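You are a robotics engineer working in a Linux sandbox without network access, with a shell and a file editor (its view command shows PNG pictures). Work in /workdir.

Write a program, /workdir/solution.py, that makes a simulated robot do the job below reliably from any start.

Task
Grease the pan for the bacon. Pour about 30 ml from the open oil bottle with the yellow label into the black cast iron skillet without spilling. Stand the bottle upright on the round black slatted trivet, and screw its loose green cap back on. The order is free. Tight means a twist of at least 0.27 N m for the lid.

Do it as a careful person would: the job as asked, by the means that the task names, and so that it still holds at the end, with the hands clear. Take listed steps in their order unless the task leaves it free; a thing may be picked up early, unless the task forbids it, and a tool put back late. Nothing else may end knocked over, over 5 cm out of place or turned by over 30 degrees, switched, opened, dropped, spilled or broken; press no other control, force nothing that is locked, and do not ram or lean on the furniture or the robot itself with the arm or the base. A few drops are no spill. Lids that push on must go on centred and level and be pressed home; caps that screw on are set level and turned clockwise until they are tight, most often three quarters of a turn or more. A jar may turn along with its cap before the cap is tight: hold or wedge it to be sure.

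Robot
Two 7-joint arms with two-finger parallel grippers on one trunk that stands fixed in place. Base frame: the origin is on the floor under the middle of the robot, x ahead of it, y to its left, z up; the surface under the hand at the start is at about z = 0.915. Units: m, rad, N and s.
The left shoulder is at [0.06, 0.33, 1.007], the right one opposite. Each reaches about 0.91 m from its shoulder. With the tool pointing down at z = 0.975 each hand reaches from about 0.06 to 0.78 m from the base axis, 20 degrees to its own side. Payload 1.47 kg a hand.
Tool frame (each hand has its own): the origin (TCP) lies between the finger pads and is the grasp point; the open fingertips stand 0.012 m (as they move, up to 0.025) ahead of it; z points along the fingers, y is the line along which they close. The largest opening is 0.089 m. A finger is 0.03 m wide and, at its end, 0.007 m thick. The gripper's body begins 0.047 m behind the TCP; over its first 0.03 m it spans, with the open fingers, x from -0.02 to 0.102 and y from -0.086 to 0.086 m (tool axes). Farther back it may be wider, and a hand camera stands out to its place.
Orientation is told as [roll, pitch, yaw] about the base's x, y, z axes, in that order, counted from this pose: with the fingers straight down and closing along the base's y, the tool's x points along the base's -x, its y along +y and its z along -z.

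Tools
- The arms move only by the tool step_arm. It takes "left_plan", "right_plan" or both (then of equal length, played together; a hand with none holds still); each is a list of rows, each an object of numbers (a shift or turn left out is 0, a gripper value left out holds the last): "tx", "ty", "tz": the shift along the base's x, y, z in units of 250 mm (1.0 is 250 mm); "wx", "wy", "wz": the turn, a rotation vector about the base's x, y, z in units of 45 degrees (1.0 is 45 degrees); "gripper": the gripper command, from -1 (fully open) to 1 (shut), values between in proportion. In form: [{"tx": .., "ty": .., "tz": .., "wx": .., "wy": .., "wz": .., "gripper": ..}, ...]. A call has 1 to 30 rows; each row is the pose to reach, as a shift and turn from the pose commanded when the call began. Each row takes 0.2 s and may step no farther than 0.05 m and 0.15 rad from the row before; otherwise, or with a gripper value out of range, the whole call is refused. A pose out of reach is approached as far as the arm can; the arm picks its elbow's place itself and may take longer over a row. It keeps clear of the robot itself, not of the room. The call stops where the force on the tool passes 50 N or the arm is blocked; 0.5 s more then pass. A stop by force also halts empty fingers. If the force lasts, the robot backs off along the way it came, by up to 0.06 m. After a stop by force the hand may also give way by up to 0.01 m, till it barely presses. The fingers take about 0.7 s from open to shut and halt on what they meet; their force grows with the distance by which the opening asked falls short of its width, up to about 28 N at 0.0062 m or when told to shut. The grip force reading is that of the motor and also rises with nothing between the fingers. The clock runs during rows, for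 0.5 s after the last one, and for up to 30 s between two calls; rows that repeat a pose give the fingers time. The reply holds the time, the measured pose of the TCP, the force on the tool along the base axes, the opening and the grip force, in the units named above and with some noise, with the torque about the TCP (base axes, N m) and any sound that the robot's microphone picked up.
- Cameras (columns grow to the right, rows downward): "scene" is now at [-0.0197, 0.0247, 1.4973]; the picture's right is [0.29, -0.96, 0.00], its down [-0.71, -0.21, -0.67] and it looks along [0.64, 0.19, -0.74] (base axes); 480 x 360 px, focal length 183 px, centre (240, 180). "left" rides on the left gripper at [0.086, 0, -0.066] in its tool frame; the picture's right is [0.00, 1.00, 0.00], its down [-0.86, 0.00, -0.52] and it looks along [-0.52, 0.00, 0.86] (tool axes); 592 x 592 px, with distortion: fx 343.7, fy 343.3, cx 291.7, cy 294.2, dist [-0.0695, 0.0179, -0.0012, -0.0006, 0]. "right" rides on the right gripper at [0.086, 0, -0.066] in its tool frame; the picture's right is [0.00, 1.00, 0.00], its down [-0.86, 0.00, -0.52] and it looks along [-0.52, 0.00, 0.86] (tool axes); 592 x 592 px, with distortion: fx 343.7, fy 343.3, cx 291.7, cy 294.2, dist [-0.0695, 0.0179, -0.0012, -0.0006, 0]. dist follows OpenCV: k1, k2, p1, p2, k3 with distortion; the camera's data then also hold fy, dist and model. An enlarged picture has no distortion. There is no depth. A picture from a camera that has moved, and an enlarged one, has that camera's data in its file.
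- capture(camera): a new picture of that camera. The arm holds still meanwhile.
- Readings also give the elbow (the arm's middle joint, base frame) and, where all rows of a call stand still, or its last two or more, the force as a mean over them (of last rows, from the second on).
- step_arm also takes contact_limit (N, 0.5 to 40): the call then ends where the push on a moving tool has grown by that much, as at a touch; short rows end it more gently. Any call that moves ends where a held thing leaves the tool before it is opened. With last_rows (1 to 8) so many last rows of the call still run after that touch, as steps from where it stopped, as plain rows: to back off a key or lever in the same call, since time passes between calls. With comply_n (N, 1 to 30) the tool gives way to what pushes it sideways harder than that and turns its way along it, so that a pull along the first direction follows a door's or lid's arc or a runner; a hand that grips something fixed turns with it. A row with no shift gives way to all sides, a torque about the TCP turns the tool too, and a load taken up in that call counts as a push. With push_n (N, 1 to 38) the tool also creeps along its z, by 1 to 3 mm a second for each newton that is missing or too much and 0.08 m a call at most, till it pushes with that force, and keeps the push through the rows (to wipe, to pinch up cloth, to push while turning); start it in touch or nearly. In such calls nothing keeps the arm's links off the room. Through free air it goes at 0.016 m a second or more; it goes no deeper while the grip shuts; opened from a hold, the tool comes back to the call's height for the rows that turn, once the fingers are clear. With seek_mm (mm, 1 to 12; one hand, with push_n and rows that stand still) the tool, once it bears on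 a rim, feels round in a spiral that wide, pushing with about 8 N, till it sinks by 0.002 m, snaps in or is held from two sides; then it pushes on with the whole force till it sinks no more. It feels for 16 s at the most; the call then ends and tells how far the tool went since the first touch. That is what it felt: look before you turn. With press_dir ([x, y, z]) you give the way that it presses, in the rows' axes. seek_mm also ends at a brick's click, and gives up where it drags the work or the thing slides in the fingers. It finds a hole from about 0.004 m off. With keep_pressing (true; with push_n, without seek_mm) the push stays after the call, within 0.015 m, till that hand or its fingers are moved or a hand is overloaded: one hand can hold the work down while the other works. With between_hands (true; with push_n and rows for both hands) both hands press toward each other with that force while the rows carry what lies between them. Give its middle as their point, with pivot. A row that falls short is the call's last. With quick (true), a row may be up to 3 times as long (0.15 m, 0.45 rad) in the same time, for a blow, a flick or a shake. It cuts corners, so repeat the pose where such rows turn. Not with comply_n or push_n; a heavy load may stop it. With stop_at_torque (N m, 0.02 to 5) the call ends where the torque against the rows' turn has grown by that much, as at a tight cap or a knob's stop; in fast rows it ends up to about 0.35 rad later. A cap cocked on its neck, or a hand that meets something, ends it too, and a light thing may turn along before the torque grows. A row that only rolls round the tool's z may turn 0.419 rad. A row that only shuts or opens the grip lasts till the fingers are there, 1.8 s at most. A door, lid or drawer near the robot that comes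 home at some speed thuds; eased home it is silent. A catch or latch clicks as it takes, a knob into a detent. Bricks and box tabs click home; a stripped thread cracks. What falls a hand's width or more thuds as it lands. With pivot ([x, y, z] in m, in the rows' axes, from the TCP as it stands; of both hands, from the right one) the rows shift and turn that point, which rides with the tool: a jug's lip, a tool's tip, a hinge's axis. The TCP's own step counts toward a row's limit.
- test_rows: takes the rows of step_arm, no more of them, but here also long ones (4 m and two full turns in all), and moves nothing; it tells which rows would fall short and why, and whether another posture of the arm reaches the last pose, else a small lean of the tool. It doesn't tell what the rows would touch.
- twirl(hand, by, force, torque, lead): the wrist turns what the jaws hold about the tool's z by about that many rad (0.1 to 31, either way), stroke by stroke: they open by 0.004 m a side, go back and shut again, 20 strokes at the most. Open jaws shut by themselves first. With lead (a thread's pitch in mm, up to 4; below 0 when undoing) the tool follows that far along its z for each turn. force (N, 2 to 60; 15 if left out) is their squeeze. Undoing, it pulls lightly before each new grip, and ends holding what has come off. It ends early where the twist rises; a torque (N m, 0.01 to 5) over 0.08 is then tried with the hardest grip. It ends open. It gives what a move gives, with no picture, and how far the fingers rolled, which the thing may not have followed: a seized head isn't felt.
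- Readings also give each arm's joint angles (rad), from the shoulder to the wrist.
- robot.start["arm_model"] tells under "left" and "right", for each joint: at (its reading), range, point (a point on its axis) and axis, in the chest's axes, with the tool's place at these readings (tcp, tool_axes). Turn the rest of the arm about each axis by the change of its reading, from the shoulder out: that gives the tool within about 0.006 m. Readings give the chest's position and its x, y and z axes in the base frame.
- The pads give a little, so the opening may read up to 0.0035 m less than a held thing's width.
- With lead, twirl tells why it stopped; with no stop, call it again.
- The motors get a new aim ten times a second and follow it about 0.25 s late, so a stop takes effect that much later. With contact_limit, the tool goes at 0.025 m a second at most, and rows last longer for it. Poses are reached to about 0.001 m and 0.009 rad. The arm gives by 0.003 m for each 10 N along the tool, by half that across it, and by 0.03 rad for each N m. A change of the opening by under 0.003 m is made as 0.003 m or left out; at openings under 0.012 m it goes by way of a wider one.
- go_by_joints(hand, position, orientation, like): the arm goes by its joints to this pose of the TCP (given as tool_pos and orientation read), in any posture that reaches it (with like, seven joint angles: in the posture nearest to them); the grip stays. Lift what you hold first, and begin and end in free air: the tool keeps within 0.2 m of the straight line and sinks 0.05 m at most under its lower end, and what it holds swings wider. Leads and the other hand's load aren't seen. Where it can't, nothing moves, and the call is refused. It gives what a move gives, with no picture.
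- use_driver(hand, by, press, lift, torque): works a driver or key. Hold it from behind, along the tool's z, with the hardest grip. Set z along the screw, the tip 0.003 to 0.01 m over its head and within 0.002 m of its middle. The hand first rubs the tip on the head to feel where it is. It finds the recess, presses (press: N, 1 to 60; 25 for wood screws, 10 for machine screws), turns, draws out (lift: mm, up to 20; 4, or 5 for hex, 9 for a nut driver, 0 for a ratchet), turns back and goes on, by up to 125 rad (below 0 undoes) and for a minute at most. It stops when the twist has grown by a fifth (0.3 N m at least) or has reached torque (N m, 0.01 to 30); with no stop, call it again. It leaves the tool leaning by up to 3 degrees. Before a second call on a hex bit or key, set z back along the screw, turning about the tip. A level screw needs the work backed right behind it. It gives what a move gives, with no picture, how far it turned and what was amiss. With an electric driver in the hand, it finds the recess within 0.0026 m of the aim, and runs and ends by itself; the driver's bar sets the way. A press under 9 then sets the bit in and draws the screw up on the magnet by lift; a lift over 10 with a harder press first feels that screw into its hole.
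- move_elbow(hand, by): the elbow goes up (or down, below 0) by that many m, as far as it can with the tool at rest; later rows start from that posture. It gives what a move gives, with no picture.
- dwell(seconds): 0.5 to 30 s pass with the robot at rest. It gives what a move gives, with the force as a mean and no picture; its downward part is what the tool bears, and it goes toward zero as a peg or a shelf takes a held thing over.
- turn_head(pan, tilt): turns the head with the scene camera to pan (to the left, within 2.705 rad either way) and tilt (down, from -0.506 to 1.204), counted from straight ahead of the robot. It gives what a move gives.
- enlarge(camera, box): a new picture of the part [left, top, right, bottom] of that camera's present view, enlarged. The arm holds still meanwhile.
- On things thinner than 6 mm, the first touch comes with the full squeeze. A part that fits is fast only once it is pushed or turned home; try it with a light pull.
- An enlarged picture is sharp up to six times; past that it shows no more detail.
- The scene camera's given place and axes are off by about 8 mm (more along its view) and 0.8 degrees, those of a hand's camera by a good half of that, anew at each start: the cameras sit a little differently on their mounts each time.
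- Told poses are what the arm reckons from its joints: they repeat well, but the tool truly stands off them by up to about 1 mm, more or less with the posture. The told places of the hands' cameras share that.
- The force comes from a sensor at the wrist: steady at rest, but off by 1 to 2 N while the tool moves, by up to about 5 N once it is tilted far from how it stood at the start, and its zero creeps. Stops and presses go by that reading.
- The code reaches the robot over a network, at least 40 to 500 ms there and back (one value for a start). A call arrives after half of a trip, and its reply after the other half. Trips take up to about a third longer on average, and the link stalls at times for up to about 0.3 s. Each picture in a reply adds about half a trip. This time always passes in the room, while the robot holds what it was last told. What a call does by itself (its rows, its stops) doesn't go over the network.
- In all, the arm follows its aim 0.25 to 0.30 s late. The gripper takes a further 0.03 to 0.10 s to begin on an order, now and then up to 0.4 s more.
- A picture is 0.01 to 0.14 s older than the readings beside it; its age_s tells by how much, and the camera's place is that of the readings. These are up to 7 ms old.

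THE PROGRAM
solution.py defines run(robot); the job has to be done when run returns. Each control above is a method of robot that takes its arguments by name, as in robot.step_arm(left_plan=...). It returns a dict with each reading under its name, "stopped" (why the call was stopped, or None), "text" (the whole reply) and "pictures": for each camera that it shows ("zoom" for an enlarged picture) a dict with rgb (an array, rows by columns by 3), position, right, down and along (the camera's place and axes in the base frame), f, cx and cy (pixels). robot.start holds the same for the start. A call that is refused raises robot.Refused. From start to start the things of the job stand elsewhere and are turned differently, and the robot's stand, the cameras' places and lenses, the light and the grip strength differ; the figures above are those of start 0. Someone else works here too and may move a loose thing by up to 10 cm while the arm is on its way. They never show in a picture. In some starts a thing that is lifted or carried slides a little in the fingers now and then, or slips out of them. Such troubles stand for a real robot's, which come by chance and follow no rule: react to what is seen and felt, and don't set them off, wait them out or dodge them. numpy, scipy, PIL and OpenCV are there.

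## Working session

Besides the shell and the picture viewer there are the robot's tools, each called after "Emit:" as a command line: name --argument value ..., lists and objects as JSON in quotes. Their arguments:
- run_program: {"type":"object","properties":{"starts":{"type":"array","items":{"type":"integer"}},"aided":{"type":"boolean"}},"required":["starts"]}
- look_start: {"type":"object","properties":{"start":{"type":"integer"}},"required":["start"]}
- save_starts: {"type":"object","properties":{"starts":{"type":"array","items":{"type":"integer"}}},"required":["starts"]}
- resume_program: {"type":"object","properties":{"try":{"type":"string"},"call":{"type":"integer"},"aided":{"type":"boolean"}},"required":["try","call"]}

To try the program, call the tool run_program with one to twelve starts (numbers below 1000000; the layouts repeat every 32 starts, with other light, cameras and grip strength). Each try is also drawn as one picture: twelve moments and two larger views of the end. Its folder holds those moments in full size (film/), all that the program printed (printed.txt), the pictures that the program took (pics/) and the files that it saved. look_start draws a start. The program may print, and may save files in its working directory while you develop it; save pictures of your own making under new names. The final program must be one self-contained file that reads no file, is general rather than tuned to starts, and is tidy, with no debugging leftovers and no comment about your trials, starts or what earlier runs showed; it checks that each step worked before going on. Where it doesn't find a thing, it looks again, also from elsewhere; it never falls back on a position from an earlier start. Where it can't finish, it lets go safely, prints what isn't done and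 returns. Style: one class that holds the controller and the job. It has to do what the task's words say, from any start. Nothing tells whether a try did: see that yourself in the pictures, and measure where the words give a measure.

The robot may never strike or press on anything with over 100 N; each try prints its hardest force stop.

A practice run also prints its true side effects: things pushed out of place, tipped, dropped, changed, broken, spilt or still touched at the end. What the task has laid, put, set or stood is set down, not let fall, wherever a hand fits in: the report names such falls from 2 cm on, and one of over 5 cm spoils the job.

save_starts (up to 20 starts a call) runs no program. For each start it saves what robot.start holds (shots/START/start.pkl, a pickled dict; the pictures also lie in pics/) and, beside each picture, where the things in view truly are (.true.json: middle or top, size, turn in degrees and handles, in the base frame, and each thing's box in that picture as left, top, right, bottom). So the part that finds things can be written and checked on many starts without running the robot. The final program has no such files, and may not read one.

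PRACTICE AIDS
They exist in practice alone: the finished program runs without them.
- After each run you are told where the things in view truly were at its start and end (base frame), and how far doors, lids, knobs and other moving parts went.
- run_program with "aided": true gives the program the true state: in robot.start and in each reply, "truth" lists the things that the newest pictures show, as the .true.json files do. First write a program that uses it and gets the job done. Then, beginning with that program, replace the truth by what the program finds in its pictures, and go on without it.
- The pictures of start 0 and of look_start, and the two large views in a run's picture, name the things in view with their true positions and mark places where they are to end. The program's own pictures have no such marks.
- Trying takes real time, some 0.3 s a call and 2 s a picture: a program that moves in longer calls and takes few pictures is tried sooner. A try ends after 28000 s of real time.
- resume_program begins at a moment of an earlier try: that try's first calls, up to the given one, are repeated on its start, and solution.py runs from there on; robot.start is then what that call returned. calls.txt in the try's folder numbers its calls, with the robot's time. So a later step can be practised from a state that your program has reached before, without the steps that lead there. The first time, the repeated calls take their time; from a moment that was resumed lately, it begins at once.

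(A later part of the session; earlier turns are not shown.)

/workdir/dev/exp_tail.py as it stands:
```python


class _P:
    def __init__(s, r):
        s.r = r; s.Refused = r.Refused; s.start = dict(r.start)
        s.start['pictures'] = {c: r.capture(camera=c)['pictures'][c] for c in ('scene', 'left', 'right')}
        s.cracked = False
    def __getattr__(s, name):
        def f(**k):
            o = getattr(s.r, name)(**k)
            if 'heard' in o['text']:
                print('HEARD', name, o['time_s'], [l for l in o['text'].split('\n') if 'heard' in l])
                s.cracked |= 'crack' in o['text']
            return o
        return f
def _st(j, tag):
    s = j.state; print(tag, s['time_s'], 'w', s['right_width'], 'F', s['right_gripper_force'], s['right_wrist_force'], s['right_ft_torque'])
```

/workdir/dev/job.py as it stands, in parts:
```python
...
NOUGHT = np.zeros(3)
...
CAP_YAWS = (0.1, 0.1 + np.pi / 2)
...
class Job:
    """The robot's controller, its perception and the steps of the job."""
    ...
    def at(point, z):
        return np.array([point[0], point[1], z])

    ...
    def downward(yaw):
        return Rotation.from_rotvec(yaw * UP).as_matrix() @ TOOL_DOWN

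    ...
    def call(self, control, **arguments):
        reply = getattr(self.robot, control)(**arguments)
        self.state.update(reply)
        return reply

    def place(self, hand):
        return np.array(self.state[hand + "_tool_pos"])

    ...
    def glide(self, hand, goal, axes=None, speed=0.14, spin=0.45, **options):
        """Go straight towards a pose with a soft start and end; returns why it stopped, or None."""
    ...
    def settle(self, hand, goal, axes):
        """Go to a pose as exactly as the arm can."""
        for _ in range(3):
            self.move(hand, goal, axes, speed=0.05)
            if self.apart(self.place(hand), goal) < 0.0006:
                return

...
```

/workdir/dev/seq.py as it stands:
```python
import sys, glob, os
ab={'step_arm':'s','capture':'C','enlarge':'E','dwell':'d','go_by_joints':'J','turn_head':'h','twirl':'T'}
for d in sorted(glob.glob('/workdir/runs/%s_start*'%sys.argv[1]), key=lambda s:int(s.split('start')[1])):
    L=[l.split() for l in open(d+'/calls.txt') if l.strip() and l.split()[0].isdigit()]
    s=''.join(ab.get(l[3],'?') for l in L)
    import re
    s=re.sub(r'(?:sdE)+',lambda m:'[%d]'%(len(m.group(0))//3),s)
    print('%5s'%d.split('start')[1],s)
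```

Emit:
run_program --starts '[800000,801001,802002,803003,804004,805005,806006,807007,808008,809009,810010,811011]'

```text
start 800000: the program ran to its end; ended at 813 s after 587 calls; force stops 0; side effects: none; picture: runs/047_start800000/film.png
truly, at the start (base frame, m): sunflower oil bottle middle [0.443, 0.144, 1.051], turned 51.0 degrees; cast iron skillet middle [0.772, 0.05, 0.954], turned 39.0 degrees; trivet top [0.35, -0.093, 0.933], turned 85.0 degrees; trivet middle [0.35, -0.093, 0.924], turned 85.0 degrees; lid middle [0.31, 0.07, 0.924], turned -90.0 degrees
truly, at the end (base frame, m): sunflower oil bottle middle [0.346, -0.088, 1.069], turned 57.0 degrees; cast iron skillet middle [0.772, 0.05, 0.954], turned 39.0 degrees; pepper mill middle [0.35, 0.5, 1.005], turned -90.0 degrees; soap pump middle [0.534, -0.512, 1.053], slid to -0.0 (shut 0.0, open 0.014); disposer button middle [0.528, -0.392, 0.933], slid to -0.0 (shut 0.0, open 0.006); trivet middle [0.35, -0.093, 0.924], turned 85.0 degrees
truly, parts that move: soap pump slides from 0 (shut) to 14 (open) mm: -0 at the start, -0 to -0 on the way, -0 at the end; soap spout collar turns from 0 (shut) to 60 (open) degrees: 0 at the start, 0 to 0 on the way, 0 at the end; disposer button slides from 0 (shut) to 6 (open) mm: -0 at the start, -0 to -0 on the way, -0 at the end
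Trouble: the bottle's neck is not seen under the cap
Trouble: the bottle's neck is not seen under the cap
Trouble: the cap was not found
Trouble: the cap was not found
Trouble: the cap was not found
Trouble: the cap was not found
About 30 ml of oil are in the skillet.
Not done: screw the cap on.

start 801001: the program ran to its end; ended at 370 s after 193 calls; force stops 0; side effects: none; picture: runs/047_start801001/film.png
truly, at the start (base frame, m): sunflower oil bottle middle [0.44, 0.027, 1.051], turned -122.0 degrees; cast iron skillet middle [0.759, -0.081, 0.954], turned -14.0 degrees; trivet top [0.33, -0.187, 0.933], turned -110.0 degrees; trivet middle [0.33, -0.187, 0.924], turned -110.0 degrees; lid middle [0.31, 0.02, 0.924], turned -90.0 degrees
truly, at the end (base frame, m): sunflower oil bottle middle [0.331, -0.178, 1.069], turned -86.0 degrees; cast iron skillet middle [0.759, -0.081, 0.954], turned -14.0 degrees; lid middle [0.331, -0.178, 1.201], turned -49.0 degrees; pepper mill middle [0.35, 0.45, 1.005], turned -90.0 degrees; trivet middle [0.33, -0.187, 0.924], turned -110.0 degrees; soap pump middle [0.534, -0.562, 1.053], slid to -0.0 (shut 0.0, open 0.014); disposer button middle [0.528, -0.442, 0.933], slid to -0.0 (shut 0.0, open 0.006)
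truly, parts that move: soap pump slides from 0 (shut) to 14 (open) mm: -0 at the start, -0 to -0 on the way, -0 at the end; soap spout collar turns from 0 (shut) to 60 (open) degrees: 0 at the start, 0 to 0 on the way, 0 at the end; disposer button slides from 0 (shut) to 6 (open) mm: -0 at the start, -0 to -0 on the way, -0 at the end
About 32 ml of oil are in the skillet.
All done.

start 802002: the program ran to its end; ended at 277 s after 169 calls; force stops 0; side effects: none; picture: runs/047_start802002/film.png
truly, at the start (base frame, m): sunflower oil bottle middle [0.475, 0.059, 1.051], turned -134.0 degrees; cast iron skillet middle [0.822, -0.05, 0.954], turned 39.0 degrees; trivet top [0.37, -0.232, 0.933], turned -114.0 degrees; lid middle [0.36, -0.03, 0.924], turned -90.0 degrees; trivet middle [0.37, -0.232, 0.924], turned -114.0 degrees; pepper mill middle [0.4, 0.4, 1.005], turned -90.0 degrees
truly, at the end (base frame, m): sunflower oil bottle middle [0.367, -0.232, 1.069], turned -119.0 degrees; cast iron skillet middle [0.822, -0.05, 0.954], turned 39.0 degrees; lid middle [0.367, -0.232, 1.201], turned -82.0 degrees; pepper mill middle [0.4, 0.4, 1.005], turned -90.0 degrees; trivet middle [0.37, -0.232, 0.924], turned -114.0 degrees
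truly, parts that move: disposer button slides from 0 (shut) to 6 (open) mm: -0 at the start, -0 to -0 on the way, -0 at the end; soap spout collar turns from 0 (shut) to 60 (open) degrees: 0 at the start, 0 to 0 on the way, 0 at the end; soap pump slides from 0 (shut) to 14 (open) mm: -0 at the start, -0 to -0 on the way, -0 at the end
About 32 ml of oil are in the skillet.
All done.

start 803003: the program ran to its end; ended at 323 s after 175 calls; force stops 0; side effects: none; picture: runs/047_start803003/film.png
truly, at the start (base frame, m): sunflower oil bottle middle [0.45, 0.339, 1.051], turned 50.0 degrees; cast iron skillet middle [0.862, -0.012, 0.954], turned -13.0 degrees; trivet top [0.332, -0.173, 0.933], turned -128.0 degrees; lid middle [0.36, 0.07, 0.924], turned -90.0 degrees; trivet middle [0.332, -0.173, 0.924], turned -128.0 degrees
truly, at the end (base frame, m): sunflower oil bottle middle [0.327, -0.164, 1.069], turned 57.0 degrees; cast iron skillet middle [0.862, -0.012, 0.954], turned -13.0 degrees; lid middle [0.327, -0.164, 1.201], turned -64.0 degrees; pepper mill middle [0.4, 0.5, 1.005], turned -90.0 degrees; soap pump middle [0.584, -0.512, 1.053], slid to -0.0 (shut 0.0, open 0.014); trivet middle [0.332, -0.173, 0.924], turned -128.0 degrees; disposer button middle [0.578, -0.392, 0.933], slid to -0.0 (shut 0.0, open 0.006)
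truly, parts that move: soap pump slides from 0 (shut) to 14 (open) mm: -0 at the start, -0 to -0 on the way, -0 at the end; disposer button slides from 0 (shut) to 6 (open) mm: -0 at the start, -0 to -0 on the way, -0 at the end
About 30 ml of oil are in the skillet.
All done.

start 804004: the program ran to its end; ended at 322 s after 176 calls; force stops 0; side effects: none; picture: runs/047_start804004/film.png
truly, at the start (base frame, m): sunflower oil bottle middle [0.385, 0.035, 1.051], turned -92.0 degrees; cast iron skillet middle [0.803, -0.036, 0.954], turned -176.0 degrees; trivet top [0.411, -0.178, 0.933], turned -82.0 degrees; trivet middle [0.411, -0.178, 0.924], turned -82.0 degrees; lid middle [0.31, 0.02, 0.924], turned -90.0 degrees; pepper mill middle [0.35, 0.45, 1.005], turned -90.0 degrees
truly, at the end (base frame, m): sunflower oil bottle middle [0.412, -0.176, 1.069], turned -102.0 degrees; cast iron skillet middle [0.803, -0.036, 0.954], turned -176.0 degrees; lid middle [0.412, -0.176, 1.201], turned -81.0 degrees; pepper mill middle [0.35, 0.45, 1.005], turned -90.0 degrees; trivet middle [0.411, -0.178, 0.924], turned -82.0 degrees; soap pump middle [0.534, -0.562, 1.053], slid to -0.0 (shut 0.0, open 0.014); disposer button middle [0.528, -0.442, 0.933], slid to -0.0 (shut 0.0, open 0.006)
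truly, parts that move: soap pump slides from 0 (shut) to 14 (open) mm: -0 at the start, -0 to -0 on the way, -0 at the end; soap spout collar turns from 0 (shut) to 60 (open) degrees: 0 at the start, 0 to 0 on the way, 0 at the end; disposer button slides from 0 (shut) to 6 (open) mm: -0 at the start, -0 to -0 on the way, -0 at the end; hob minus key slides from 0 (shut) to 2 (open) mm: -0 at the start, -0 to -0 on the way, -0 at the end; hob plus key slides from 0 (shut) to 2 (open) mm: -0 at the start, -0 to -0 on the way, -0 at the end; large zone key slides from 0 (shut) to 2 (open) mm: -0 at the start, -0 to -0 on the way, -0 at the end; small zone key slides from 0 (shut) to 2 (open) mm: -0 at the start, -0 to -0 on the way, -0 at the end
About 30 ml of oil are in the skillet.
All done.

start 805005: the program ran to its end; ended at 299 s after 174 calls; force stops 0; side effects: none; picture: runs/047_start805005/film.png
truly, at the start (base frame, m): sunflower oil bottle middle [0.454, 0.118, 1.051], turned -116.0 degrees; cast iron skillet middle [0.829, 0.007, 0.954], turned 171.0 degrees; trivet top [0.372, -0.338, 0.933], turned -146.0 degrees; lid middle [0.36, 0.07, 0.924], turned -90.0 degrees; trivet middle [0.372, -0.338, 0.924], turned -146.0 degrees
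truly, at the end (base frame, m): sunflower oil bottle middle [0.375, -0.334, 1.069], turned -116.0 degrees; cast iron skillet middle [0.829, 0.007, 0.954], turned 171.0 degrees; lid middle [0.375, -0.334, 1.201], turned -98.0 degrees; pepper mill middle [0.4, 0.5, 1.005], turned -90.0 degrees; soap pump middle [0.584, -0.512, 1.053], slid to -0.0 (shut 0.0, open 0.014); trivet middle [0.372, -0.338, 0.924], turned -146.0 degrees; disposer button middle [0.578, -0.392, 0.933], slid to -0.0 (shut 0.0, open 0.006)
truly, parts that move: soap pump slides from 0 (shut) to 14 (open) mm: -0 at the start, -0 to -0 on the way, -0 at the end; soap spout collar turns from 0 (shut) to 60 (open) degrees: 0 at the start, 0 to 0 on the way, 0 at the end; disposer button slides from 0 (shut) to 6 (open) mm: -0 at the start, -0 to -0 on the way, -0 at the end; hob minus key slides from 0 (shut) to 2 (open) mm: -0 at the start, -0 to -0 on the way, -0 at the end; large zone key slides from 0 (shut) to 2 (open) mm: -0 at the start, -0 to -0 on the way, -0 at the end; hob plus key slides from 0 (shut) to 2 (open) mm: -0 at the start, -0 to -0 on the way, -0 at the end; tap lever turns from 0 (shut) to 60 (open) degrees: -0 at the start, -0 to -0 on the way, -0 at the end
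About 29 ml of oil are in the skillet.
All done.

start 806006: the program ran to its end; ended at 307 s after 176 calls; force stops 0; side effects: oil broken; picture: runs/047_start806006/film.png
truly, at the start (base frame, m): sunflower oil bottle middle [0.466, 0.287, 1.051], turned -145.0 degrees; cast iron skillet middle [0.899, -0.048, 0.954], turned -1.0 degrees; trivet top [0.358, -0.326, 0.933], turned -34.0 degrees; trivet middle [0.358, -0.326, 0.924], turned -34.0 degrees; lid middle [0.36, 0.02, 0.924], turned -90.0 degrees; soap pump middle [0.584, -0.562, 1.053], slid to -0.0 (shut 0.0, open 0.014); soap spout collar middle [0.584, -0.546, 1.031], turned to 0.0 degrees (shut 0.0, open 60.0); pepper mill middle [0.4, 0.45, 1.005], turned -90.0 degrees
truly, at the end (base frame, m): sunflower oil bottle middle [0.364, -0.313, 1.069], turned -154.0 degrees; cast iron skillet middle [0.899, -0.048, 0.954], turned -1.0 degrees; lid middle [0.364, -0.313, 1.201], turned -89.0 degrees; pepper mill middle [0.4, 0.45, 1.005], turned -90.0 degrees; trivet middle [0.358, -0.326, 0.924], turned -34.0 degrees; soap pump middle [0.584, -0.562, 1.053], slid to -0.0 (shut 0.0, open 0.014); soap spout collar middle [0.584, -0.546, 1.031], turned to 0.0 degrees (shut 0.0, open 60.0); disposer button middle [0.578, -0.442, 0.933], slid to -0.0 (shut 0.0, open 0.006)
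truly, parts that move: soap pump slides from 0 (shut) to 14 (open) mm: -0 at the start, -0 to -0 on the way, -0 at the end; soap spout collar turns from 0 (shut) to 60 (open) degrees: 0 at the start, 0 to 0 on the way, 0 at the end; disposer button slides from 0 (shut) to 6 (open) mm: -0 at the start, -0 to -0 on the way, -0 at the end
About 29 ml of oil are in the skillet.
All done.

start 807007: the program ran to its end; ended at 277 s after 170 calls; force stops 1, the hardest at 50 N; side effects: none; picture: runs/047_start807007/film.png
truly, at the start (base frame, m): sunflower oil bottle middle [0.395, 0.189, 1.051], turned 83.0 degrees; cast iron skillet middle [0.849, -0.03, 0.954], turned 4.0 degrees; trivet top [0.419, -0.121, 0.933], turned 59.0 degrees; trivet middle [0.419, -0.121, 0.924], turned 59.0 degrees; lid middle [0.36, 0.07, 0.924], turned -90.0 degrees
truly, at the end (base frame, m): sunflower oil bottle middle [0.406, -0.116, 1.069], turned 83.0 degrees; cast iron skillet middle [0.849, -0.03, 0.954], turned 4.0 degrees; lid middle [0.406, -0.116, 1.201], turned -113.0 degrees; pepper mill middle [0.4, 0.5, 1.005], turned -90.0 degrees; soap pump middle [0.584, -0.512, 1.053], slid to -0.0 (shut 0.0, open 0.014); trivet middle [0.419, -0.121, 0.924], turned 59.0 degrees; disposer button middle [0.578, -0.392, 0.933], slid to -0.0 (shut 0.0, open 0.006)
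truly, parts that move: soap pump slides from 0 (shut) to 14 (open) mm: -0 at the start, -0 to -0 on the way, -0 at the end; soap spout collar turns from 0 (shut) to 60 (open) degrees: 0 at the start, 0 to 0 on the way, 0 at the end; disposer button slides from 0 (shut) to 6 (open) mm: -0 at the start, -0 to -0 on the way, -0 at the end
About 31 ml of oil are in the skillet.
All done.

start 808008: the program ran to its end; ended at 318 s after 180 calls; force stops 0; side effects: none; picture: runs/047_start808008/film.png
truly, at the start (base frame, m): sunflower oil bottle middle [0.498, 0.277, 1.051], turned -71.0 degrees; cast iron skillet middle [0.801, -0.033, 0.954], turned -7.0 degrees; trivet top [0.426, -0.187, 0.933], turned 28.0 degrees; lid middle [0.36, 0.07, 0.924], turned -90.0 degrees; trivet middle [0.426, -0.187, 0.924], turned 28.0 degrees
truly, at the end (base frame, m): sunflower oil bottle middle [0.425, -0.181, 1.069], turned -81.0 degrees; cast iron skillet middle [0.801, -0.033, 0.954], turned -7.0 degrees; lid middle [0.425, -0.181, 1.201], turned -86.0 degrees; pepper mill middle [0.4, 0.5, 1.005], turned -90.0 degrees; soap pump middle [0.584, -0.512, 1.053], slid to -0.0 (shut 0.0, open 0.014); trivet middle [0.426, -0.187, 0.924], turned 28.0 degrees; disposer button middle [0.578, -0.392, 0.933], slid to -0.0 (shut 0.0, open 0.006)
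truly, parts that move: soap pump slides from 0 (shut) to 14 (open) mm: -0 at the start, -0 to -0 on the way, -0 at the end; soap spout collar turns from 0 (shut) to 60 (open) degrees: 0 at the start, 0 to 0 on the way, 0 at the end; disposer button slides from 0 (shut) to 6 (open) mm: -0 at the start, -0 to -0 on the way, -0 at the end
About 30 ml of oil are in the skillet.
All done.

start 809009: the program ran to its end; ended at 383 s after 176 calls; force stops 0; side effects: none; picture: runs/047_start809009/film.png
truly, at the start (base frame, m): sunflower oil bottle middle [0.45, 0.109, 1.051], turned -104.0 degrees; cast iron skillet middle [0.822, 0.05, 0.954], turned 39.0 degrees; trivet top [0.429, -0.289, 0.933], turned -47.0 degrees; lid middle [0.36, 0.07, 0.924], turned -90.0 degrees; trivet middle [0.429, -0.289, 0.924], turned -47.0 degrees
truly, at the end (base frame, m): sunflower oil bottle middle [0.426, -0.286, 1.069], turned -112.0 degrees; cast iron skillet middle [0.822, 0.05, 0.954], turned 39.0 degrees; lid middle [0.426, -0.286, 1.201], turned -96.0 degrees; pepper mill middle [0.4, 0.5, 1.005], turned -90.0 degrees; trivet middle [0.429, -0.289, 0.924], turned -47.0 degrees; soap pump middle [0.584, -0.512, 1.053], slid to -0.0 (shut 0.0, open 0.014); soap spout collar middle [0.584, -0.496, 1.031], turned to 0.0 degrees (shut 0.0, open 60.0)
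truly, parts that move: soap pump slides from 0 (shut) to 14 (open) mm: -0 at the start, -0 to -0 on the way, -0 at the end; soap spout collar turns from 0 (shut) to 60 (open) degrees: 0 at the start, 0 to 0 on the way, 0 at the end; disposer button slides from 0 (shut) to 6 (open) mm: -0 at the start, -0 to -0 on the way, -0 at the end
About 30 ml of oil are in the skillet.
All done.

start 810010: the program ran to its end; ended at 298 s after 169 calls; force stops 0; side effects: none; picture: runs/047_start810010/film.png
truly, at the start (base frame, m): sunflower oil bottle middle [0.482, 0.348, 1.051], turned 34.0 degrees; cast iron skillet middle [0.772, 0.0, 0.954], turned 39.0 degrees; trivet top [0.321, -0.307, 0.933], turned 80.0 degrees; lid middle [0.31, 0.02, 0.924], turned -90.0 degrees; pepper mill middle [0.35, 0.45, 1.005], turned -90.0 degrees; trivet middle [0.321, -0.307, 0.924], turned 80.0 degrees
truly, at the end (base frame, m): sunflower oil bottle middle [0.323, -0.305, 1.069], turned 35.0 degrees; cast iron skillet middle [0.772, 0.0, 0.954], turned 39.0 degrees; lid middle [0.323, -0.305, 1.201], turned -75.0 degrees; pepper mill middle [0.35, 0.45, 1.005], turned -90.0 degrees; trivet middle [0.321, -0.307, 0.924], turned 80.0 degrees; soap pump middle [0.534, -0.562, 1.053], slid to -0.0 (shut 0.0, open 0.014); soap spout collar middle [0.534, -0.546, 1.031], turned to 0.0 degrees (shut 0.0, open 60.0); disposer button middle [0.528, -0.442, 0.933], slid to -0.0 (shut 0.0, open 0.006)
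truly, parts that move: soap pump slides from 0 (shut) to 14 (open) mm: -0 at the start, -0 to -0 on the way, -0 at the end; disposer button slides from 0 (shut) to 6 (open) mm: -0 at the start, -0 to -0 on the way, -0 at the end; soap spout collar turns from 0 (shut) to 60 (open) degrees: 0 at the start, 0 to 0 on the way, 0 at the end
About 29 ml of oil are in the skillet.
All done.

start 811011: the program ran to its end; ended at 347 s after 166 calls; force stops 0; side effects: none; picture: runs/047_start811011/film.png
truly, at the start (base frame, m): sunflower oil bottle middle [0.503, -0.021, 1.051], turned 144.0 degrees; cast iron skillet middle [0.859, -0.027, 0.954], turned -10.0 degrees; trivet top [0.47, -0.261, 0.933], turned 134.0 degrees; lid middle [0.36, 0.07, 0.924], turned -90.0 degrees; trivet middle [0.47, -0.261, 0.924], turned 134.0 degrees
truly, at the end (base frame, m): sunflower oil bottle middle [0.47, -0.262, 1.069], turned 149.0 degrees; cast iron skillet middle [0.859, -0.027, 0.954], turned -10.0 degrees; lid middle [0.47, -0.262, 1.201], turned -101.0 degrees; pepper mill middle [0.4, 0.5, 1.005], turned -90.0 degrees; trivet middle [0.47, -0.261, 0.924], turned 134.0 degrees; soap pump middle [0.584, -0.512, 1.053], slid to -0.0 (shut 0.0, open 0.014); disposer button middle [0.578, -0.392, 0.933], slid to -0.0 (shut 0.0, open 0.006)
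truly, parts that move: soap pump slides from 0 (shut) to 14 (open) mm: -0 at the start, -0 to -0 on the way, -0 at the end; soap spout collar turns from 0 (shut) to 60 (open) degrees: 0 at the start, 0 to 0 on the way, 0 at the end; disposer button slides from 0 (shut) to 6 (open) mm: -0 at the start, -0 to -0 on the way, -0 at the end
About 30 ml of oil are in the skillet.
All done.
```

```bash
cd /workdir; python dev/seq.py 047 | cut -c1-330; ls runs/047_start800000/pics | head -150 | tr '\n' ' ' | cut -c1-2500
```

```text
800000 JsJhChCEhChCEssCsCsEsEdsshCEssdsdhCEsEsdsshCEdshCEJsCEssEEdE[11]ssssJshCEhCCCCssCsCssssssCsCssshCEssdsdhCEsEsdsdsdsdsCssJEshCEsshCEhCsssssssJhCEsEhCshCEssdsdhCEsssshChCEssCsCsEsEdsshCEshCEhCCCCssCsCssssssCsCssshCEssdsdshCEsdsdsdsdsCssJJEshCEshCEhCsshCEsEhCshCEssdsdsssshChCEssCsCsEsEdsshCEshCEhChChCCChCshCEsEhCshCEssdsdsss
801001 JsJhChCEhChCEssCsCsEsEdsshCEdsEJsCEssEEdE[11]ssssJshCEhCCCCssCsCssssssCsCssshCEssdsdshCEsdsdsdsdsdsCsCssCsCsCsssTsssJEshCEssdsdhCEsEsdsshCEshCEhCshCEhCssdsdCsssshCE
802002 JsJhChCEhChCEssCsCssEsEdsshCEdshCEJsCEssEEdE[9]ssssJshCEhCCCCssCsCssssssCsCssshCEssdsdshCEsdsdsdsdsCsCsCsCsCssTsssJEshCEshCEhCshCEhCssdsdCsssshCE
803003 JsJhChCEhChCEssCsCsssEsEdsshCEdshCEJsCEssEEdE[10]ssssJshCEhCCCCssCsCssssssCsCssshCEssdsdshCEsdsdsdsdsdsCsCssCsCsssTsssJEshCEshCEhCshCEhCssdsdCsssshCE
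804004 JsJhChCEhChCEssCsCsEsEdsshCEdshCEJsCEssEEdE[11]ssssJshCEhCCCCssCsCssssssCsCssshCEssdsdshCEsdsdsdsdsCsCsssCsCsCssTsssJEshCEshCEhCshCEhCssdsdCsssshCE
805005 JsJhChCEhChCEssCsCsEsEdsshCEdshCEJsCEssEEdE[11]ssssJshCEhCCCCssCsCssssssssCsCssshCEssdsdshCEsdsdsdsCsCsCsCssssTsssJEshCEshCEhCshCEhCssdsdCsssshCE
806006 JsJhChCEhChCEssCsCsEsEdsshCEdshCEJsCEssEEdE[11]ssssJshCEhCCCCssCsCsssssssCsCssshCEssdsdshCEsdsdsdsCsCssCsCsCssssTsssJEshCEshCEhCshCEhCssdsdCsssshCE
807007 JsJhChCEhChCEssCsCssEsEdsshCEdshCEJsCEssEEdE[10]ssssJshCEhCCCCssCsCssssssCsCssshCEssdsdshCEsdsdsdsdsdsCsCsCsCsCssssTsssJEshCEshCEhCssdsdCsssshCE
808008 JsJhChCEhChCEssCsCsssEsEdsshCEdshCEJsCEssEEdE[11]ssssJshCEhCCCCssCsCssssssCsCssshCEssdsdshCEsdsdsdsdsCsCsssCsCsCssssTsssJEshCEshCEhCshCEhCssdsdCsssshCE
809009 JsJhChCEhChCEssCsCsEsEdsshCEdshCEJsCEssEEdE[12]ssssJshCEhCCCCssCsCssssssCsCssshCEssdsdshCEsdsdsdsCsCsCsCsCsssTsssJEshCEshCEhCshCEhCssdsdCsssshCE
810010 JsJhChCEhChCEssCsCsEsEdsshCEdshCEJsCEssEEdE[10]ssssJshCEhCCCCssCsCssssssCsCssshCEssdsdshCEsdsdsdsdsCsCsCsCssTsssJEshCEshCEhCshCEhCssdsdCsssshCE
811011 JsJhChCEhChCEssCsCsEsEdsshCEdsEJsCEssEEdE[10]ssssJshCEhCCCCssCsCssssssssCsCssshCEssdsdshCEsdsdsdsdsCsCsCsCsCsssTsssJEshCEshCEhCssdsdCsssshCE
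000_left.json 000_left.png 000_right.json 000_right.png 000_scene.json 000_scene.png 006_scene.json 006_scene.png 008_scene.json 008_scene.png 009_zoom.json 009_zoom.png 011_scene.json 011_scene.png 013_scene.json 013_scene.png 014_zoom.json 014_zoom.png 017_right.json 017_right.png 020_right.json 020_right.png 022_zoom.json 022_zoom.png 024_zoom.json 024_zoom.png 031_scene.json 031_scene.png 032_zoom.json 032_zoom.png 040_scene.json 040_scene.png 041_zoom.json 041_zoom.png 043_zoom.json 043_zoom.png 050_scene.json 050_scene.png 051_zoom.json 051_zoom.png 055_scene.json 055_scene.png 056_zoom.json 056_zoom.png 059_left.json 059_left.png 060_zoom.json 060_zoom.png 065_zoom.json 065_zoom.png 066_zoom.json 066_zoom.png 068_zoom.json 068_zoom.png 072_zoom.json 072_zoom.png 075_zoom.json 075_zoom.png 079_zoom.json 079_zoom.png 083_zoom.json 083_zoom.png 087_zoom.json 087_zoom.png 090_zoom.json 090_zoom.png 094_zoom.json 094_zoom.png 098_zoom.json 098_zoom.png 102_zoom.json 102_zoom.png 105_zoom.json 105_zoom.png 109_zoom.json 109_zoom.png 119_scene.json 119_scene.png 120_zoom.json 120_zoom.png 122_scene.json 122_scene.png 123_scene.json 123_scene.png 124_scene.json 124_scene.png 125_scene.json 125_scene.png 128_left.json 128_left.png 130_left.json 130_left.png 139_left.json 139_left.png 141_left.json 141_left.png 147_scene.json 147_scene.png 148_zoom.json 148_zoom.png 155_scene.json 155_scene.png 156_zoom.json 156_zoom.png 158_zoom.json 158_zoom.png 169_left.json 169_left.png 173_zoom.json 173_zoom.png 177_scene.json 177_scene.png 178_zoom.json 178_zoom.png 182_scene.json 182_scene.png 183_zoom.json 183_zoom.png 185_scene.json 185_scene.png 196_scene.json 196_scene.png 197_zoom.json 197_zoom.png 199_zoom.json 199_zoom.png 201_scene.json 201_scene.png 204_scene.json 204_scene.png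 205_zoom.json 205_zoom.png 212_scene.json 212_scene.png 213_zoom.json 213_zoom.png 219_scene.json 219_scene.png 221_scene.json 221_scene.png 222_zoom.json 222_zoom.png 225_right.json 225_right.png 227_right.json 227_right.png 230_zoom.json 230_zoom.png 232_zoom.json 232_zoom.png 
```

View /workdir/runs/047_start800000/film.png

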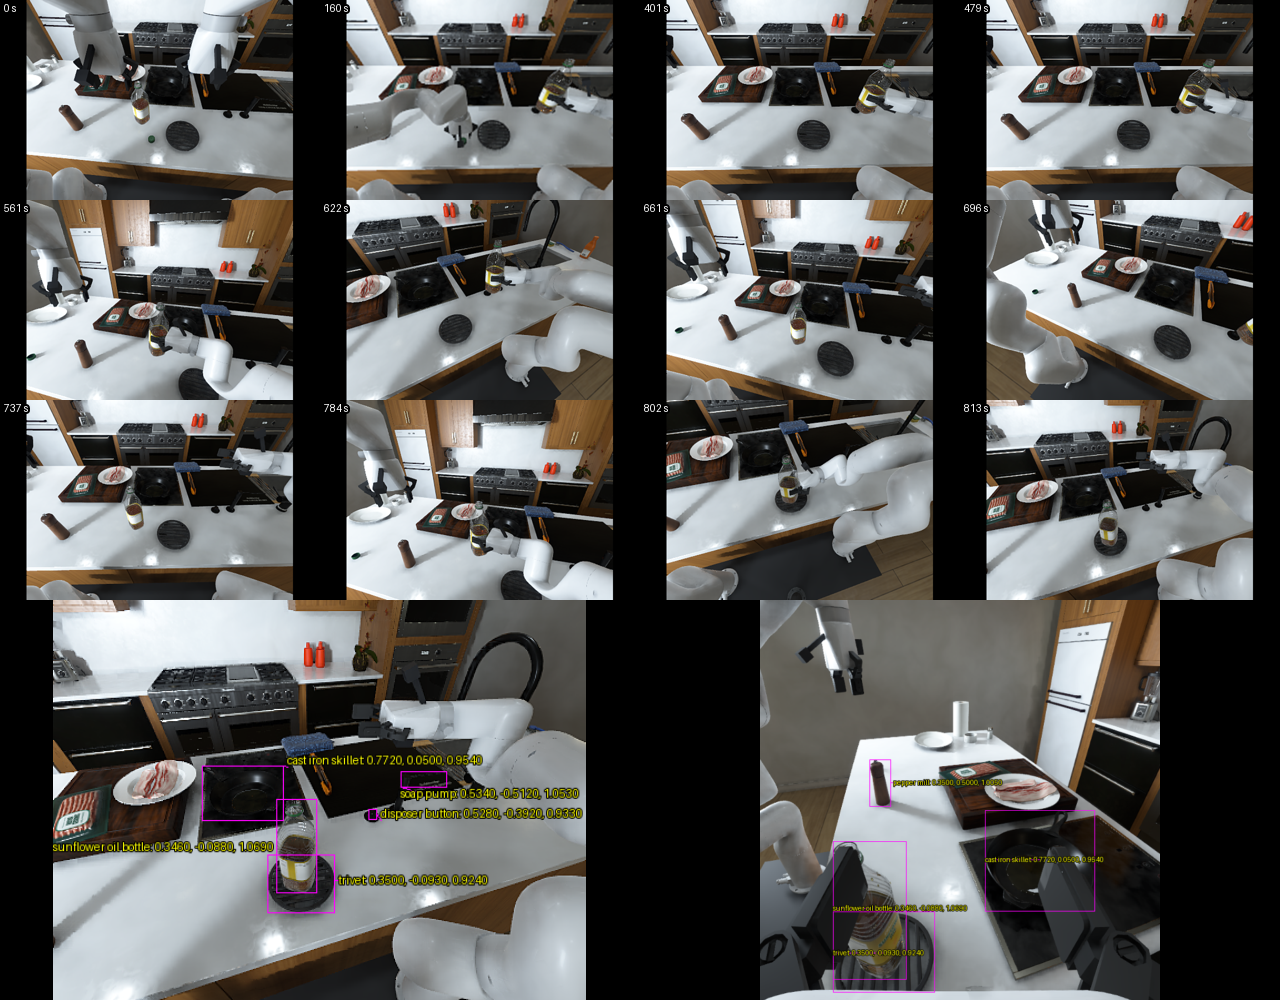

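```bash
cd /workdir; ls runs/047_start800000/pics | grep left.png | tr '\n' ' '; python - <<'EOF'
import cv2, numpy as np, glob
d='/workdir/runs/047_start800000/pics/'
L=[f for f in sorted(glob.glob(d+'*_left.png')) if int(f[-12:-9])>160]
a=cv2.imread(L[0]); 
cands=[f for f in L if 280<int(f[-12:-9])<330]
print(cands)
b=cv2.imread(cands[-1])
cv2.imwrite('/workdir/dev/v.png', np.hstack([cv2.resize(x[150:450,140:440],None,fx=2,fy=2,interpolation=cv2.INTER_CUBIC) for x in (a,b)]))
EOF
```

```text
000_left.png 059_left.png 128_left.png 130_left.png 139_left.png 141_left.png 169_left.png 250_left.png 252_left.png 260_left.png 262_left.png 287_left.png 357_left.png 412_left.png 472_left.png 527_left.png ['/workdir/runs/047_start800000/pics/287_left.png']
```

View /workdir/dev/v.png

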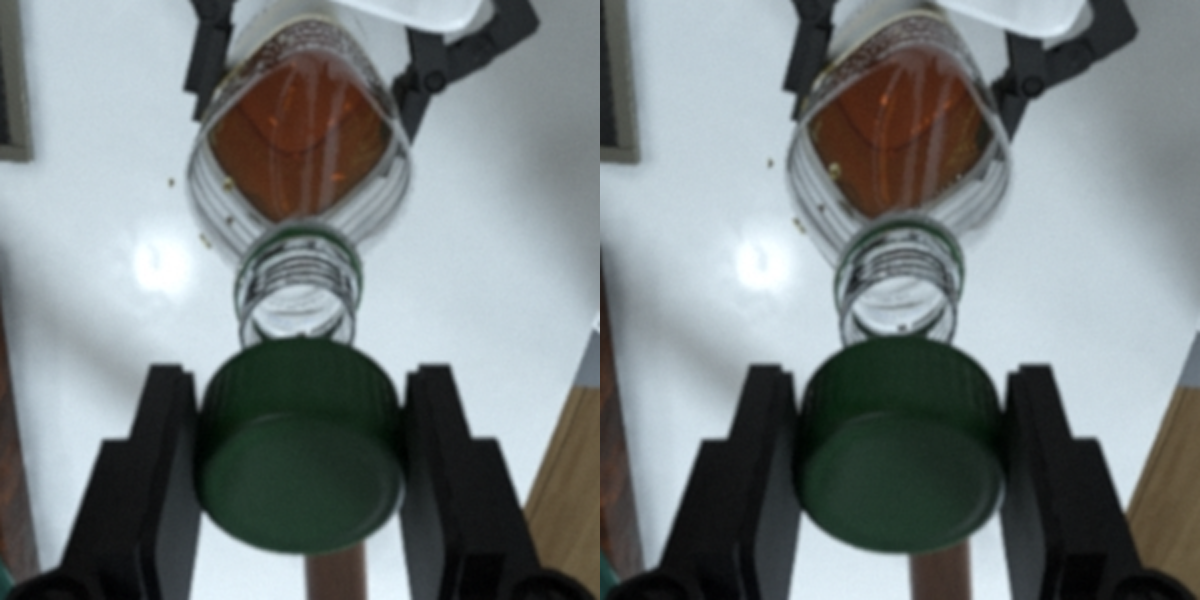

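```bash
cd /workdir; awk '$1>=112 && $1<=160' runs/047_start806006/calls.txt | tr '\n' ';'; echo; awk '$1>=112 && $1<=150' runs/047_start807007/calls.txt | tr '\n' ';'
cat > dev/exp_show.py <<'EOF'
def run(robot):
    o = robot.start
    print({k: o[k] for k in ('left_tool_pos','left_width','left_wrist_force','right_tool_pos','right_width','right_gripper_force','right_wrist_force','right_ft_torque') if k in o})
    print([l[:200] for l in o['text'].split('\n') if not l.startswith(('right_', 'left_', 'chest', 'head', 'time'))])
    print([t for t in robot.capture(camera='left').get('truth', []) if 'bottle' in t['name'] or 'lid' in t['name']])
EOF
cp dev/exp_show.py solution.py
```

```text
112 179.9 s step_arm;113 183.0 s step_arm;114 184.2 s dwell;115 185.2 s step_arm;116 186.4 s dwell;117 188.9 s step_arm;118 190.2 s turn_head;119 190.3 s capture;120 190.6 s enlarge;121 191.8 s step_arm;122 192.9 s dwell;123 195.0 s step_arm;124 196.2 s dwell;125 197.3 s step_arm;126 198.4 s dwell;127 201.1 s step_arm;128 201.2 s capture;129 205.7 s step_arm;130 205.8 s capture;131 207.2 s step_arm;132 208.3 s step_arm;133 208.5 s capture;134 210.7 s step_arm;135 210.8 s capture;136 217.9 s step_arm;137 218.1 s capture;138 220.7 s step_arm;139 221.8 s step_arm;140 222.9 s step_arm;141 224.0 s step_arm;142 259.0 s twirl;143 260.9 s step_arm;144 262.1 s step_arm;145 264.6 s step_arm;146 268.1 s go_by_joints;147 268.3 s enlarge;148 271.3 s step_arm;149 272.6 s turn_head;150 272.7 s capture;151 272.9 s enlarge;152 277.3 s step_arm;153 279.1 s turn_head;154 279.2 s capture;155 279.5 s enlarge;156 281.0 s turn_head;157 281.2 s capture;158 282.4 s step_arm;159 283.9 s turn_head;160 284.0 s capture;
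112 165.4 s step_arm;113 166.4 s dwell;114 169.3 s step_arm;115 170.5 s turn_head;116 170.5 s capture;117 170.6 s enlarge;118 171.7 s step_arm;119 172.8 s dwell;120 174.6 s step_arm;121 175.6 s dwell;122 176.6 s step_arm;123 177.7 s dwell;124 178.7 s step_arm;125 179.7 s dwell;126 180.8 s step_arm;127 181.9 s dwell;128 184.7 s step_arm;129 184.8 s capture;130 189.0 s step_arm;131 189.1 s capture;132 190.4 s step_arm;133 190.4 s capture;134 192.5 s step_arm;135 192.6 s capture;136 198.6 s step_arm;137 198.7 s capture;138 201.2 s step_arm;139 202.2 s step_arm;140 203.2 s step_arm;141 204.2 s step_arm;142 239.6 s twirl;143 241.3 s step_arm;144 242.5 s step_arm;145 245.2 s step_arm;146 247.9 s go_by_joints;147 247.9 s enlarge;148 250.8 s step_arm;149 252.0 s turn_head;150 252.0 s capture;
```

Emit:
resume_program --try "047_start806006" --call 136 --aided true

```text
start 806006: the program ran to its end; ended at 218 s after 1 calls; force stops 0; side effects: oil broken; oil is still touched; oil/cap is still touched; picture: runs/048_start806006/film.png
truly, at the start (base frame, m): sunflower oil bottle middle [0.466, 0.287, 1.051], turned -145.0 degrees; cast iron skillet middle [0.899, -0.048, 0.954], turned -1.0 degrees; trivet top [0.358, -0.326, 0.933], turned -34.0 degrees; trivet middle [0.358, -0.326, 0.924], turned -34.0 degrees; lid middle [0.36, 0.02, 0.924], turned -90.0 degrees; soap pump middle [0.584, -0.562, 1.053], slid to -0.0 (shut 0.0, open 0.014); soap spout collar middle [0.584, -0.546, 1.031], turned to 0.0 degrees (shut 0.0, open 60.0); pepper mill middle [0.4, 0.45, 1.005], turned -90.0 degrees
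truly, at the end (base frame, m): sunflower oil bottle middle [0.412, 0.108, 1.052], turned -145.0 degrees; cast iron skillet middle [0.899, -0.048, 0.954], turned -1.0 degrees; trivet top [0.358, -0.326, 0.933], turned -34.0 degrees; lid middle [0.412, 0.109, 1.186], turned -176.0 degrees; pepper mill middle [0.4, 0.45, 1.005], turned -90.0 degrees; trivet middle [0.358, -0.326, 0.924], turned -34.0 degrees
truly, parts that move: soap pump slides from 0 (shut) to 14 (open) mm: -0 at the start, -0 to -0 on the way, -0 at the end; soap spout collar turns from 0 (shut) to 60 (open) degrees: 0 at the start, 0 to 0 on the way, 0 at the end; disposer button slides from 0 (shut) to 6 (open) mm: -0 at the start, -0 to -0 on the way, -0 at the end
{'left_tool_pos': [0.4122, 0.1099, 1.1961], 'left_width': 0.0361, 'left_wrist_force': [-0.4, -0.3, 0.8], 'right_tool_pos': [0.4116, 0.1049, 1.0182], 'right_width': 0.0704, 'right_gripper_force': 25.9, 'right_wrist_force': [1.4, -1.2, -0.5], 'right_ft_torque': [0.11, -0.04, 0.3]}
["left joints allow a turn about the tool's z of: [0.524, -5.585]", 'the left tool went since the first touch: [0.0001, 0.003, -0.0113]', 'heard: crack, crack', 'stopped in row 3 (left hand): it sank and bears again, or is held from two sides; the commanded pose is now the measured one']
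[{'name': 'sunflower oil bottle', 'centre': [0.412, 0.108, 1.052], 'size': [0.08, 0.08, 0.273], 'yaw': -145.0, 'tilt': 0, 'foot_top_z': [0.915, 1.189]}, {'name': 'lid', 'centre': [0.412, 0.109, 1.186], 'size': [0.037, 0.037, 0.018], 'yaw': -176.0, 'tilt': 0, 'foot_top_z': [1.177, 1.195]}]
```

Emit:
resume_program --try "047_start807007" --call 136 --aided true

```text
start 807007: the program ran to its end; ended at 199 s after 1 calls; force stops 1, the hardest at 50 N; side effects: oil is still touched; oil/cap is still touched; picture: runs/049_start807007/film.png
truly, at the start (base frame, m): sunflower oil bottle middle [0.395, 0.189, 1.051], turned 83.0 degrees; cast iron skillet middle [0.849, -0.03, 0.954], turned 4.0 degrees; trivet top [0.419, -0.121, 0.933], turned 59.0 degrees; trivet middle [0.419, -0.121, 0.924], turned 59.0 degrees; lid middle [0.36, 0.07, 0.924], turned -90.0 degrees
truly, at the end (base frame, m): sunflower oil bottle middle [0.411, 0.103, 1.052], turned 76.0 degrees; cast iron skillet middle [0.849, -0.03, 0.954], turned 4.0 degrees; lid middle [0.412, 0.105, 1.189], turned -179.0 degrees; trivet middle [0.419, -0.121, 0.924], turned 59.0 degrees; pepper mill middle [0.4, 0.5, 1.005], turned -90.0 degrees
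truly, parts that move: soap pump slides from 0 (shut) to 14 (open) mm: -0 at the start, -0 to -0 on the way, -0 at the end; soap spout collar turns from 0 (shut) to 60 (open) degrees: 0 at the start, 0 to 0 on the way, 0 at the end; disposer button slides from 0 (shut) to 6 (open) mm: -0 at the start, -0 to -0 on the way, -0 at the end
{'left_tool_pos': [0.4116, 0.104, 1.2052], 'left_width': 0.0359, 'left_wrist_force': [-1.1, -0.2, -0.1], 'right_tool_pos': [0.4103, 0.0997, 1.0184], 'right_width': 0.0713, 'right_gripper_force': 21.2, 'right_wrist_force': [1.5, 1.4, -0.5], 'right_ft_torque': [0.24, 0.06, -0.12]}
["left joints allow a turn about the tool's z of: [0.524, -5.585]", 'the left tool went since the first touch: [0.0014, 0.0022, -0.01]', 'stops so far: 1, the hardest at 50 N', 'stopped in row 3 (right hand): the force on the tool passed its limit at 50 N (the readings are from after the stop); the commanded pose is now the measured one']
[{'name': 'sunflower oil bottle', 'centre': [0.41, 0.103, 1.052], 'size': [0.08, 0.08, 0.273], 'yaw': 76.0, 'tilt': 0, 'foot_top_z': [0.915, 1.188]}, {'name': 'lid', 'centre': [0.412, 0.105, 1.189], 'size': [0.037, 0.037, 0.018], 'yaw': -179.0, 'tilt': 0, 'foot_top_z': [1.18, 1.198]}]
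```

```bash
cd /workdir; cat dev/job.py dev/exp_tail.py > solution.py; cat >> solution.py <<'EOF'
def run(robot):
    warnings.simplefilter('ignore')
    j = Job(_P(robot)); o = j.call('dwell', seconds=0.5); print([k for k in o if 'mean' in k])
    j.mount['left'] = NOUGHT
    p, A = j.place('left'), j.downward(CAP_YAWS[0]); print('estimate', p)
    top = p[2] - 0.008
    print([(t['centre'], t['tilt']) for t in j.robot.capture(camera='left')['truth'] if 'bottle' in t['name'] or 'lid' in t['name']])
    for dy in (4, 3, 2, 1, 0, -1):
        row = []
        for dx in (-3, -2, -1, 0, 1, 2, 3):
            q = p + [dx / 1000, dy / 1000, 0]
            j.settle('left', j.at(q, top + 0.004), A)
            t0 = np.mean([j.call('dwell', seconds=0.5)['left_ft_torque'] for _ in range(2)], 0); f0 = np.array(j.state['left_mean force'])
            st = j.glide('left', j.at(q, top - 0.005), speed=0.01, contact_limit=5)
            t1 = np.mean([j.call('dwell', seconds=0.5)['left_ft_torque'] for _ in range(2)], 0); f1 = np.array(j.state['left_mean force'])
            d = t1 - t0; F = f1 - f0
            row.append('%s z%+.0f F%2.0f r(%+3.0f,%+3.0f)' % ('X' if st else '.', 1000 * (j.place('left')[2] - top), F[2], -1000 * d[1] / max(F[2], 3), 1000 * d[0] / max(F[2], 3)))
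            j.glide('left', j.at(j.place('left'), top + 0.004), speed=0.03)
        print(dy, ' | '.join(row))
    print([(t['centre'], t['tilt']) for t in j.robot.capture(camera='left')['truth'] if 'bottle' in t['name'] or 'lid' in t['name']], j.place('left'))
EOF
```

```text
(no output)
```

Emit:
resume_program --try "047_start806006" --call 133 --aided true

```text
start 806006: the program ran to its end; ended at 577 s after 313 calls; force stops 0; side effects: oil is still touched; oil/cap is still touched; picture: runs/050_start806006/film.png
truly, at the start (base frame, m): sunflower oil bottle middle [0.466, 0.287, 1.051], turned -145.0 degrees; cast iron skillet middle [0.899, -0.048, 0.954], turned -1.0 degrees; trivet top [0.358, -0.326, 0.933], turned -34.0 degrees; trivet middle [0.358, -0.326, 0.924], turned -34.0 degrees; lid middle [0.36, 0.02, 0.924], turned -90.0 degrees; soap pump middle [0.584, -0.562, 1.053], slid to -0.0 (shut 0.0, open 0.014); soap spout collar middle [0.584, -0.546, 1.031], turned to 0.0 degrees (shut 0.0, open 60.0); pepper mill middle [0.4, 0.45, 1.005], turned -90.0 degrees
truly, at the end (base frame, m): sunflower oil bottle middle [0.411, 0.103, 1.051], turned -146.0 degrees; cast iron skillet middle [0.899, -0.048, 0.954], turned -1.0 degrees; trivet top [0.358, -0.326, 0.933], turned -34.0 degrees; lid middle [0.415, 0.105, 1.199], turned -175.0 degrees; pepper mill middle [0.4, 0.45, 1.005], turned -90.0 degrees; trivet middle [0.358, -0.326, 0.924], turned -34.0 degrees
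truly, parts that move: soap pump slides from 0 (shut) to 14 (open) mm: -0 at the start, -0 to -0 on the way, -0 at the end; soap spout collar turns from 0 (shut) to 60 (open) degrees: 0 at the start, 0 to 0 on the way, 0 at the end; disposer button slides from 0 (shut) to 6 (open) mm: -0 at the start, -0 to -0 on the way, -0 at the end
['left_mean force', 'right_mean force']
estimate [0.4115 0.1072 1.213 ]
[([0.412, 0.108, 1.052], 0), ([0.412, 0.106, 1.203], 0)]
4 X z+3 F 0 r(+12,-35) | X z+2 F 1 r( +2,+20) | X z+2 F 1 r(-20, -3) | X z+3 F 1 r( -5,-12) | X z+2 F 1 r( -8, -7) | X z+2 F 0 r(+18,+20) | X z+2 F 0 r(-15, -5)
3 X z+2 F 0 r( -8, +0) | X z+2 F-0 r(-22, +0) | X z+2 F 1 r( +2, +8) | X z+2 F-0 r(-23, -3) | X z+3 F 1 r( +3,-23) | X z+2 F 0 r( -5,-15) | X z+2 F 0 r( +7, -7)
2 X z+2 F 1 r(+10, -5) | X z+2 F 0 r(+18, +8) | X z+2 F-0 r( +5,+25) | X z+2 F 0 r( -3,-18) | X z+2 F-0 r(+10,-25) | X z+2 F 1 r(+15, -5) | X z+2 F-0 r( +8,-23)
1 X z+2 F-1 r( -8, -2) | X z+2 F-0 r(+18, +2) | X z+2 F 0 r( +7, -7) | X z+2 F 1 r( +3, -2) | X z+2 F-0 r(-12,+28) | X z+2 F-0 r(+23, -8) | X z+2 F 1 r(+17, -3)
0 X z+2 F 0 r(+18, +2) | X z+2 F 0 r(-12, +5) | X z+2 F 1 r(-22, -5) | X z+2 F-1 r( +8, +8) | X z+2 F 0 r(+18,-12) | X z+2 F 1 r( +8,-32) | X z+2 F-0 r(+20, -8)
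-1 X z+2 F 0 r(-15, -7) | X z+2 F-0 r(-12,-20) | X z+2 F 1 r(+32,+17) | X z+2 F 0 r(+25,+10) | X z+2 F-0 r(-22,-28) | X z+2 F 0 r(-40, -5) | X z+2 F 0 r(-10,+15)
[([0.411, 0.103, 1.052], 0), ([0.415, 0.105, 1.199], 0)] [0.4147 0.1059 1.2095]
```

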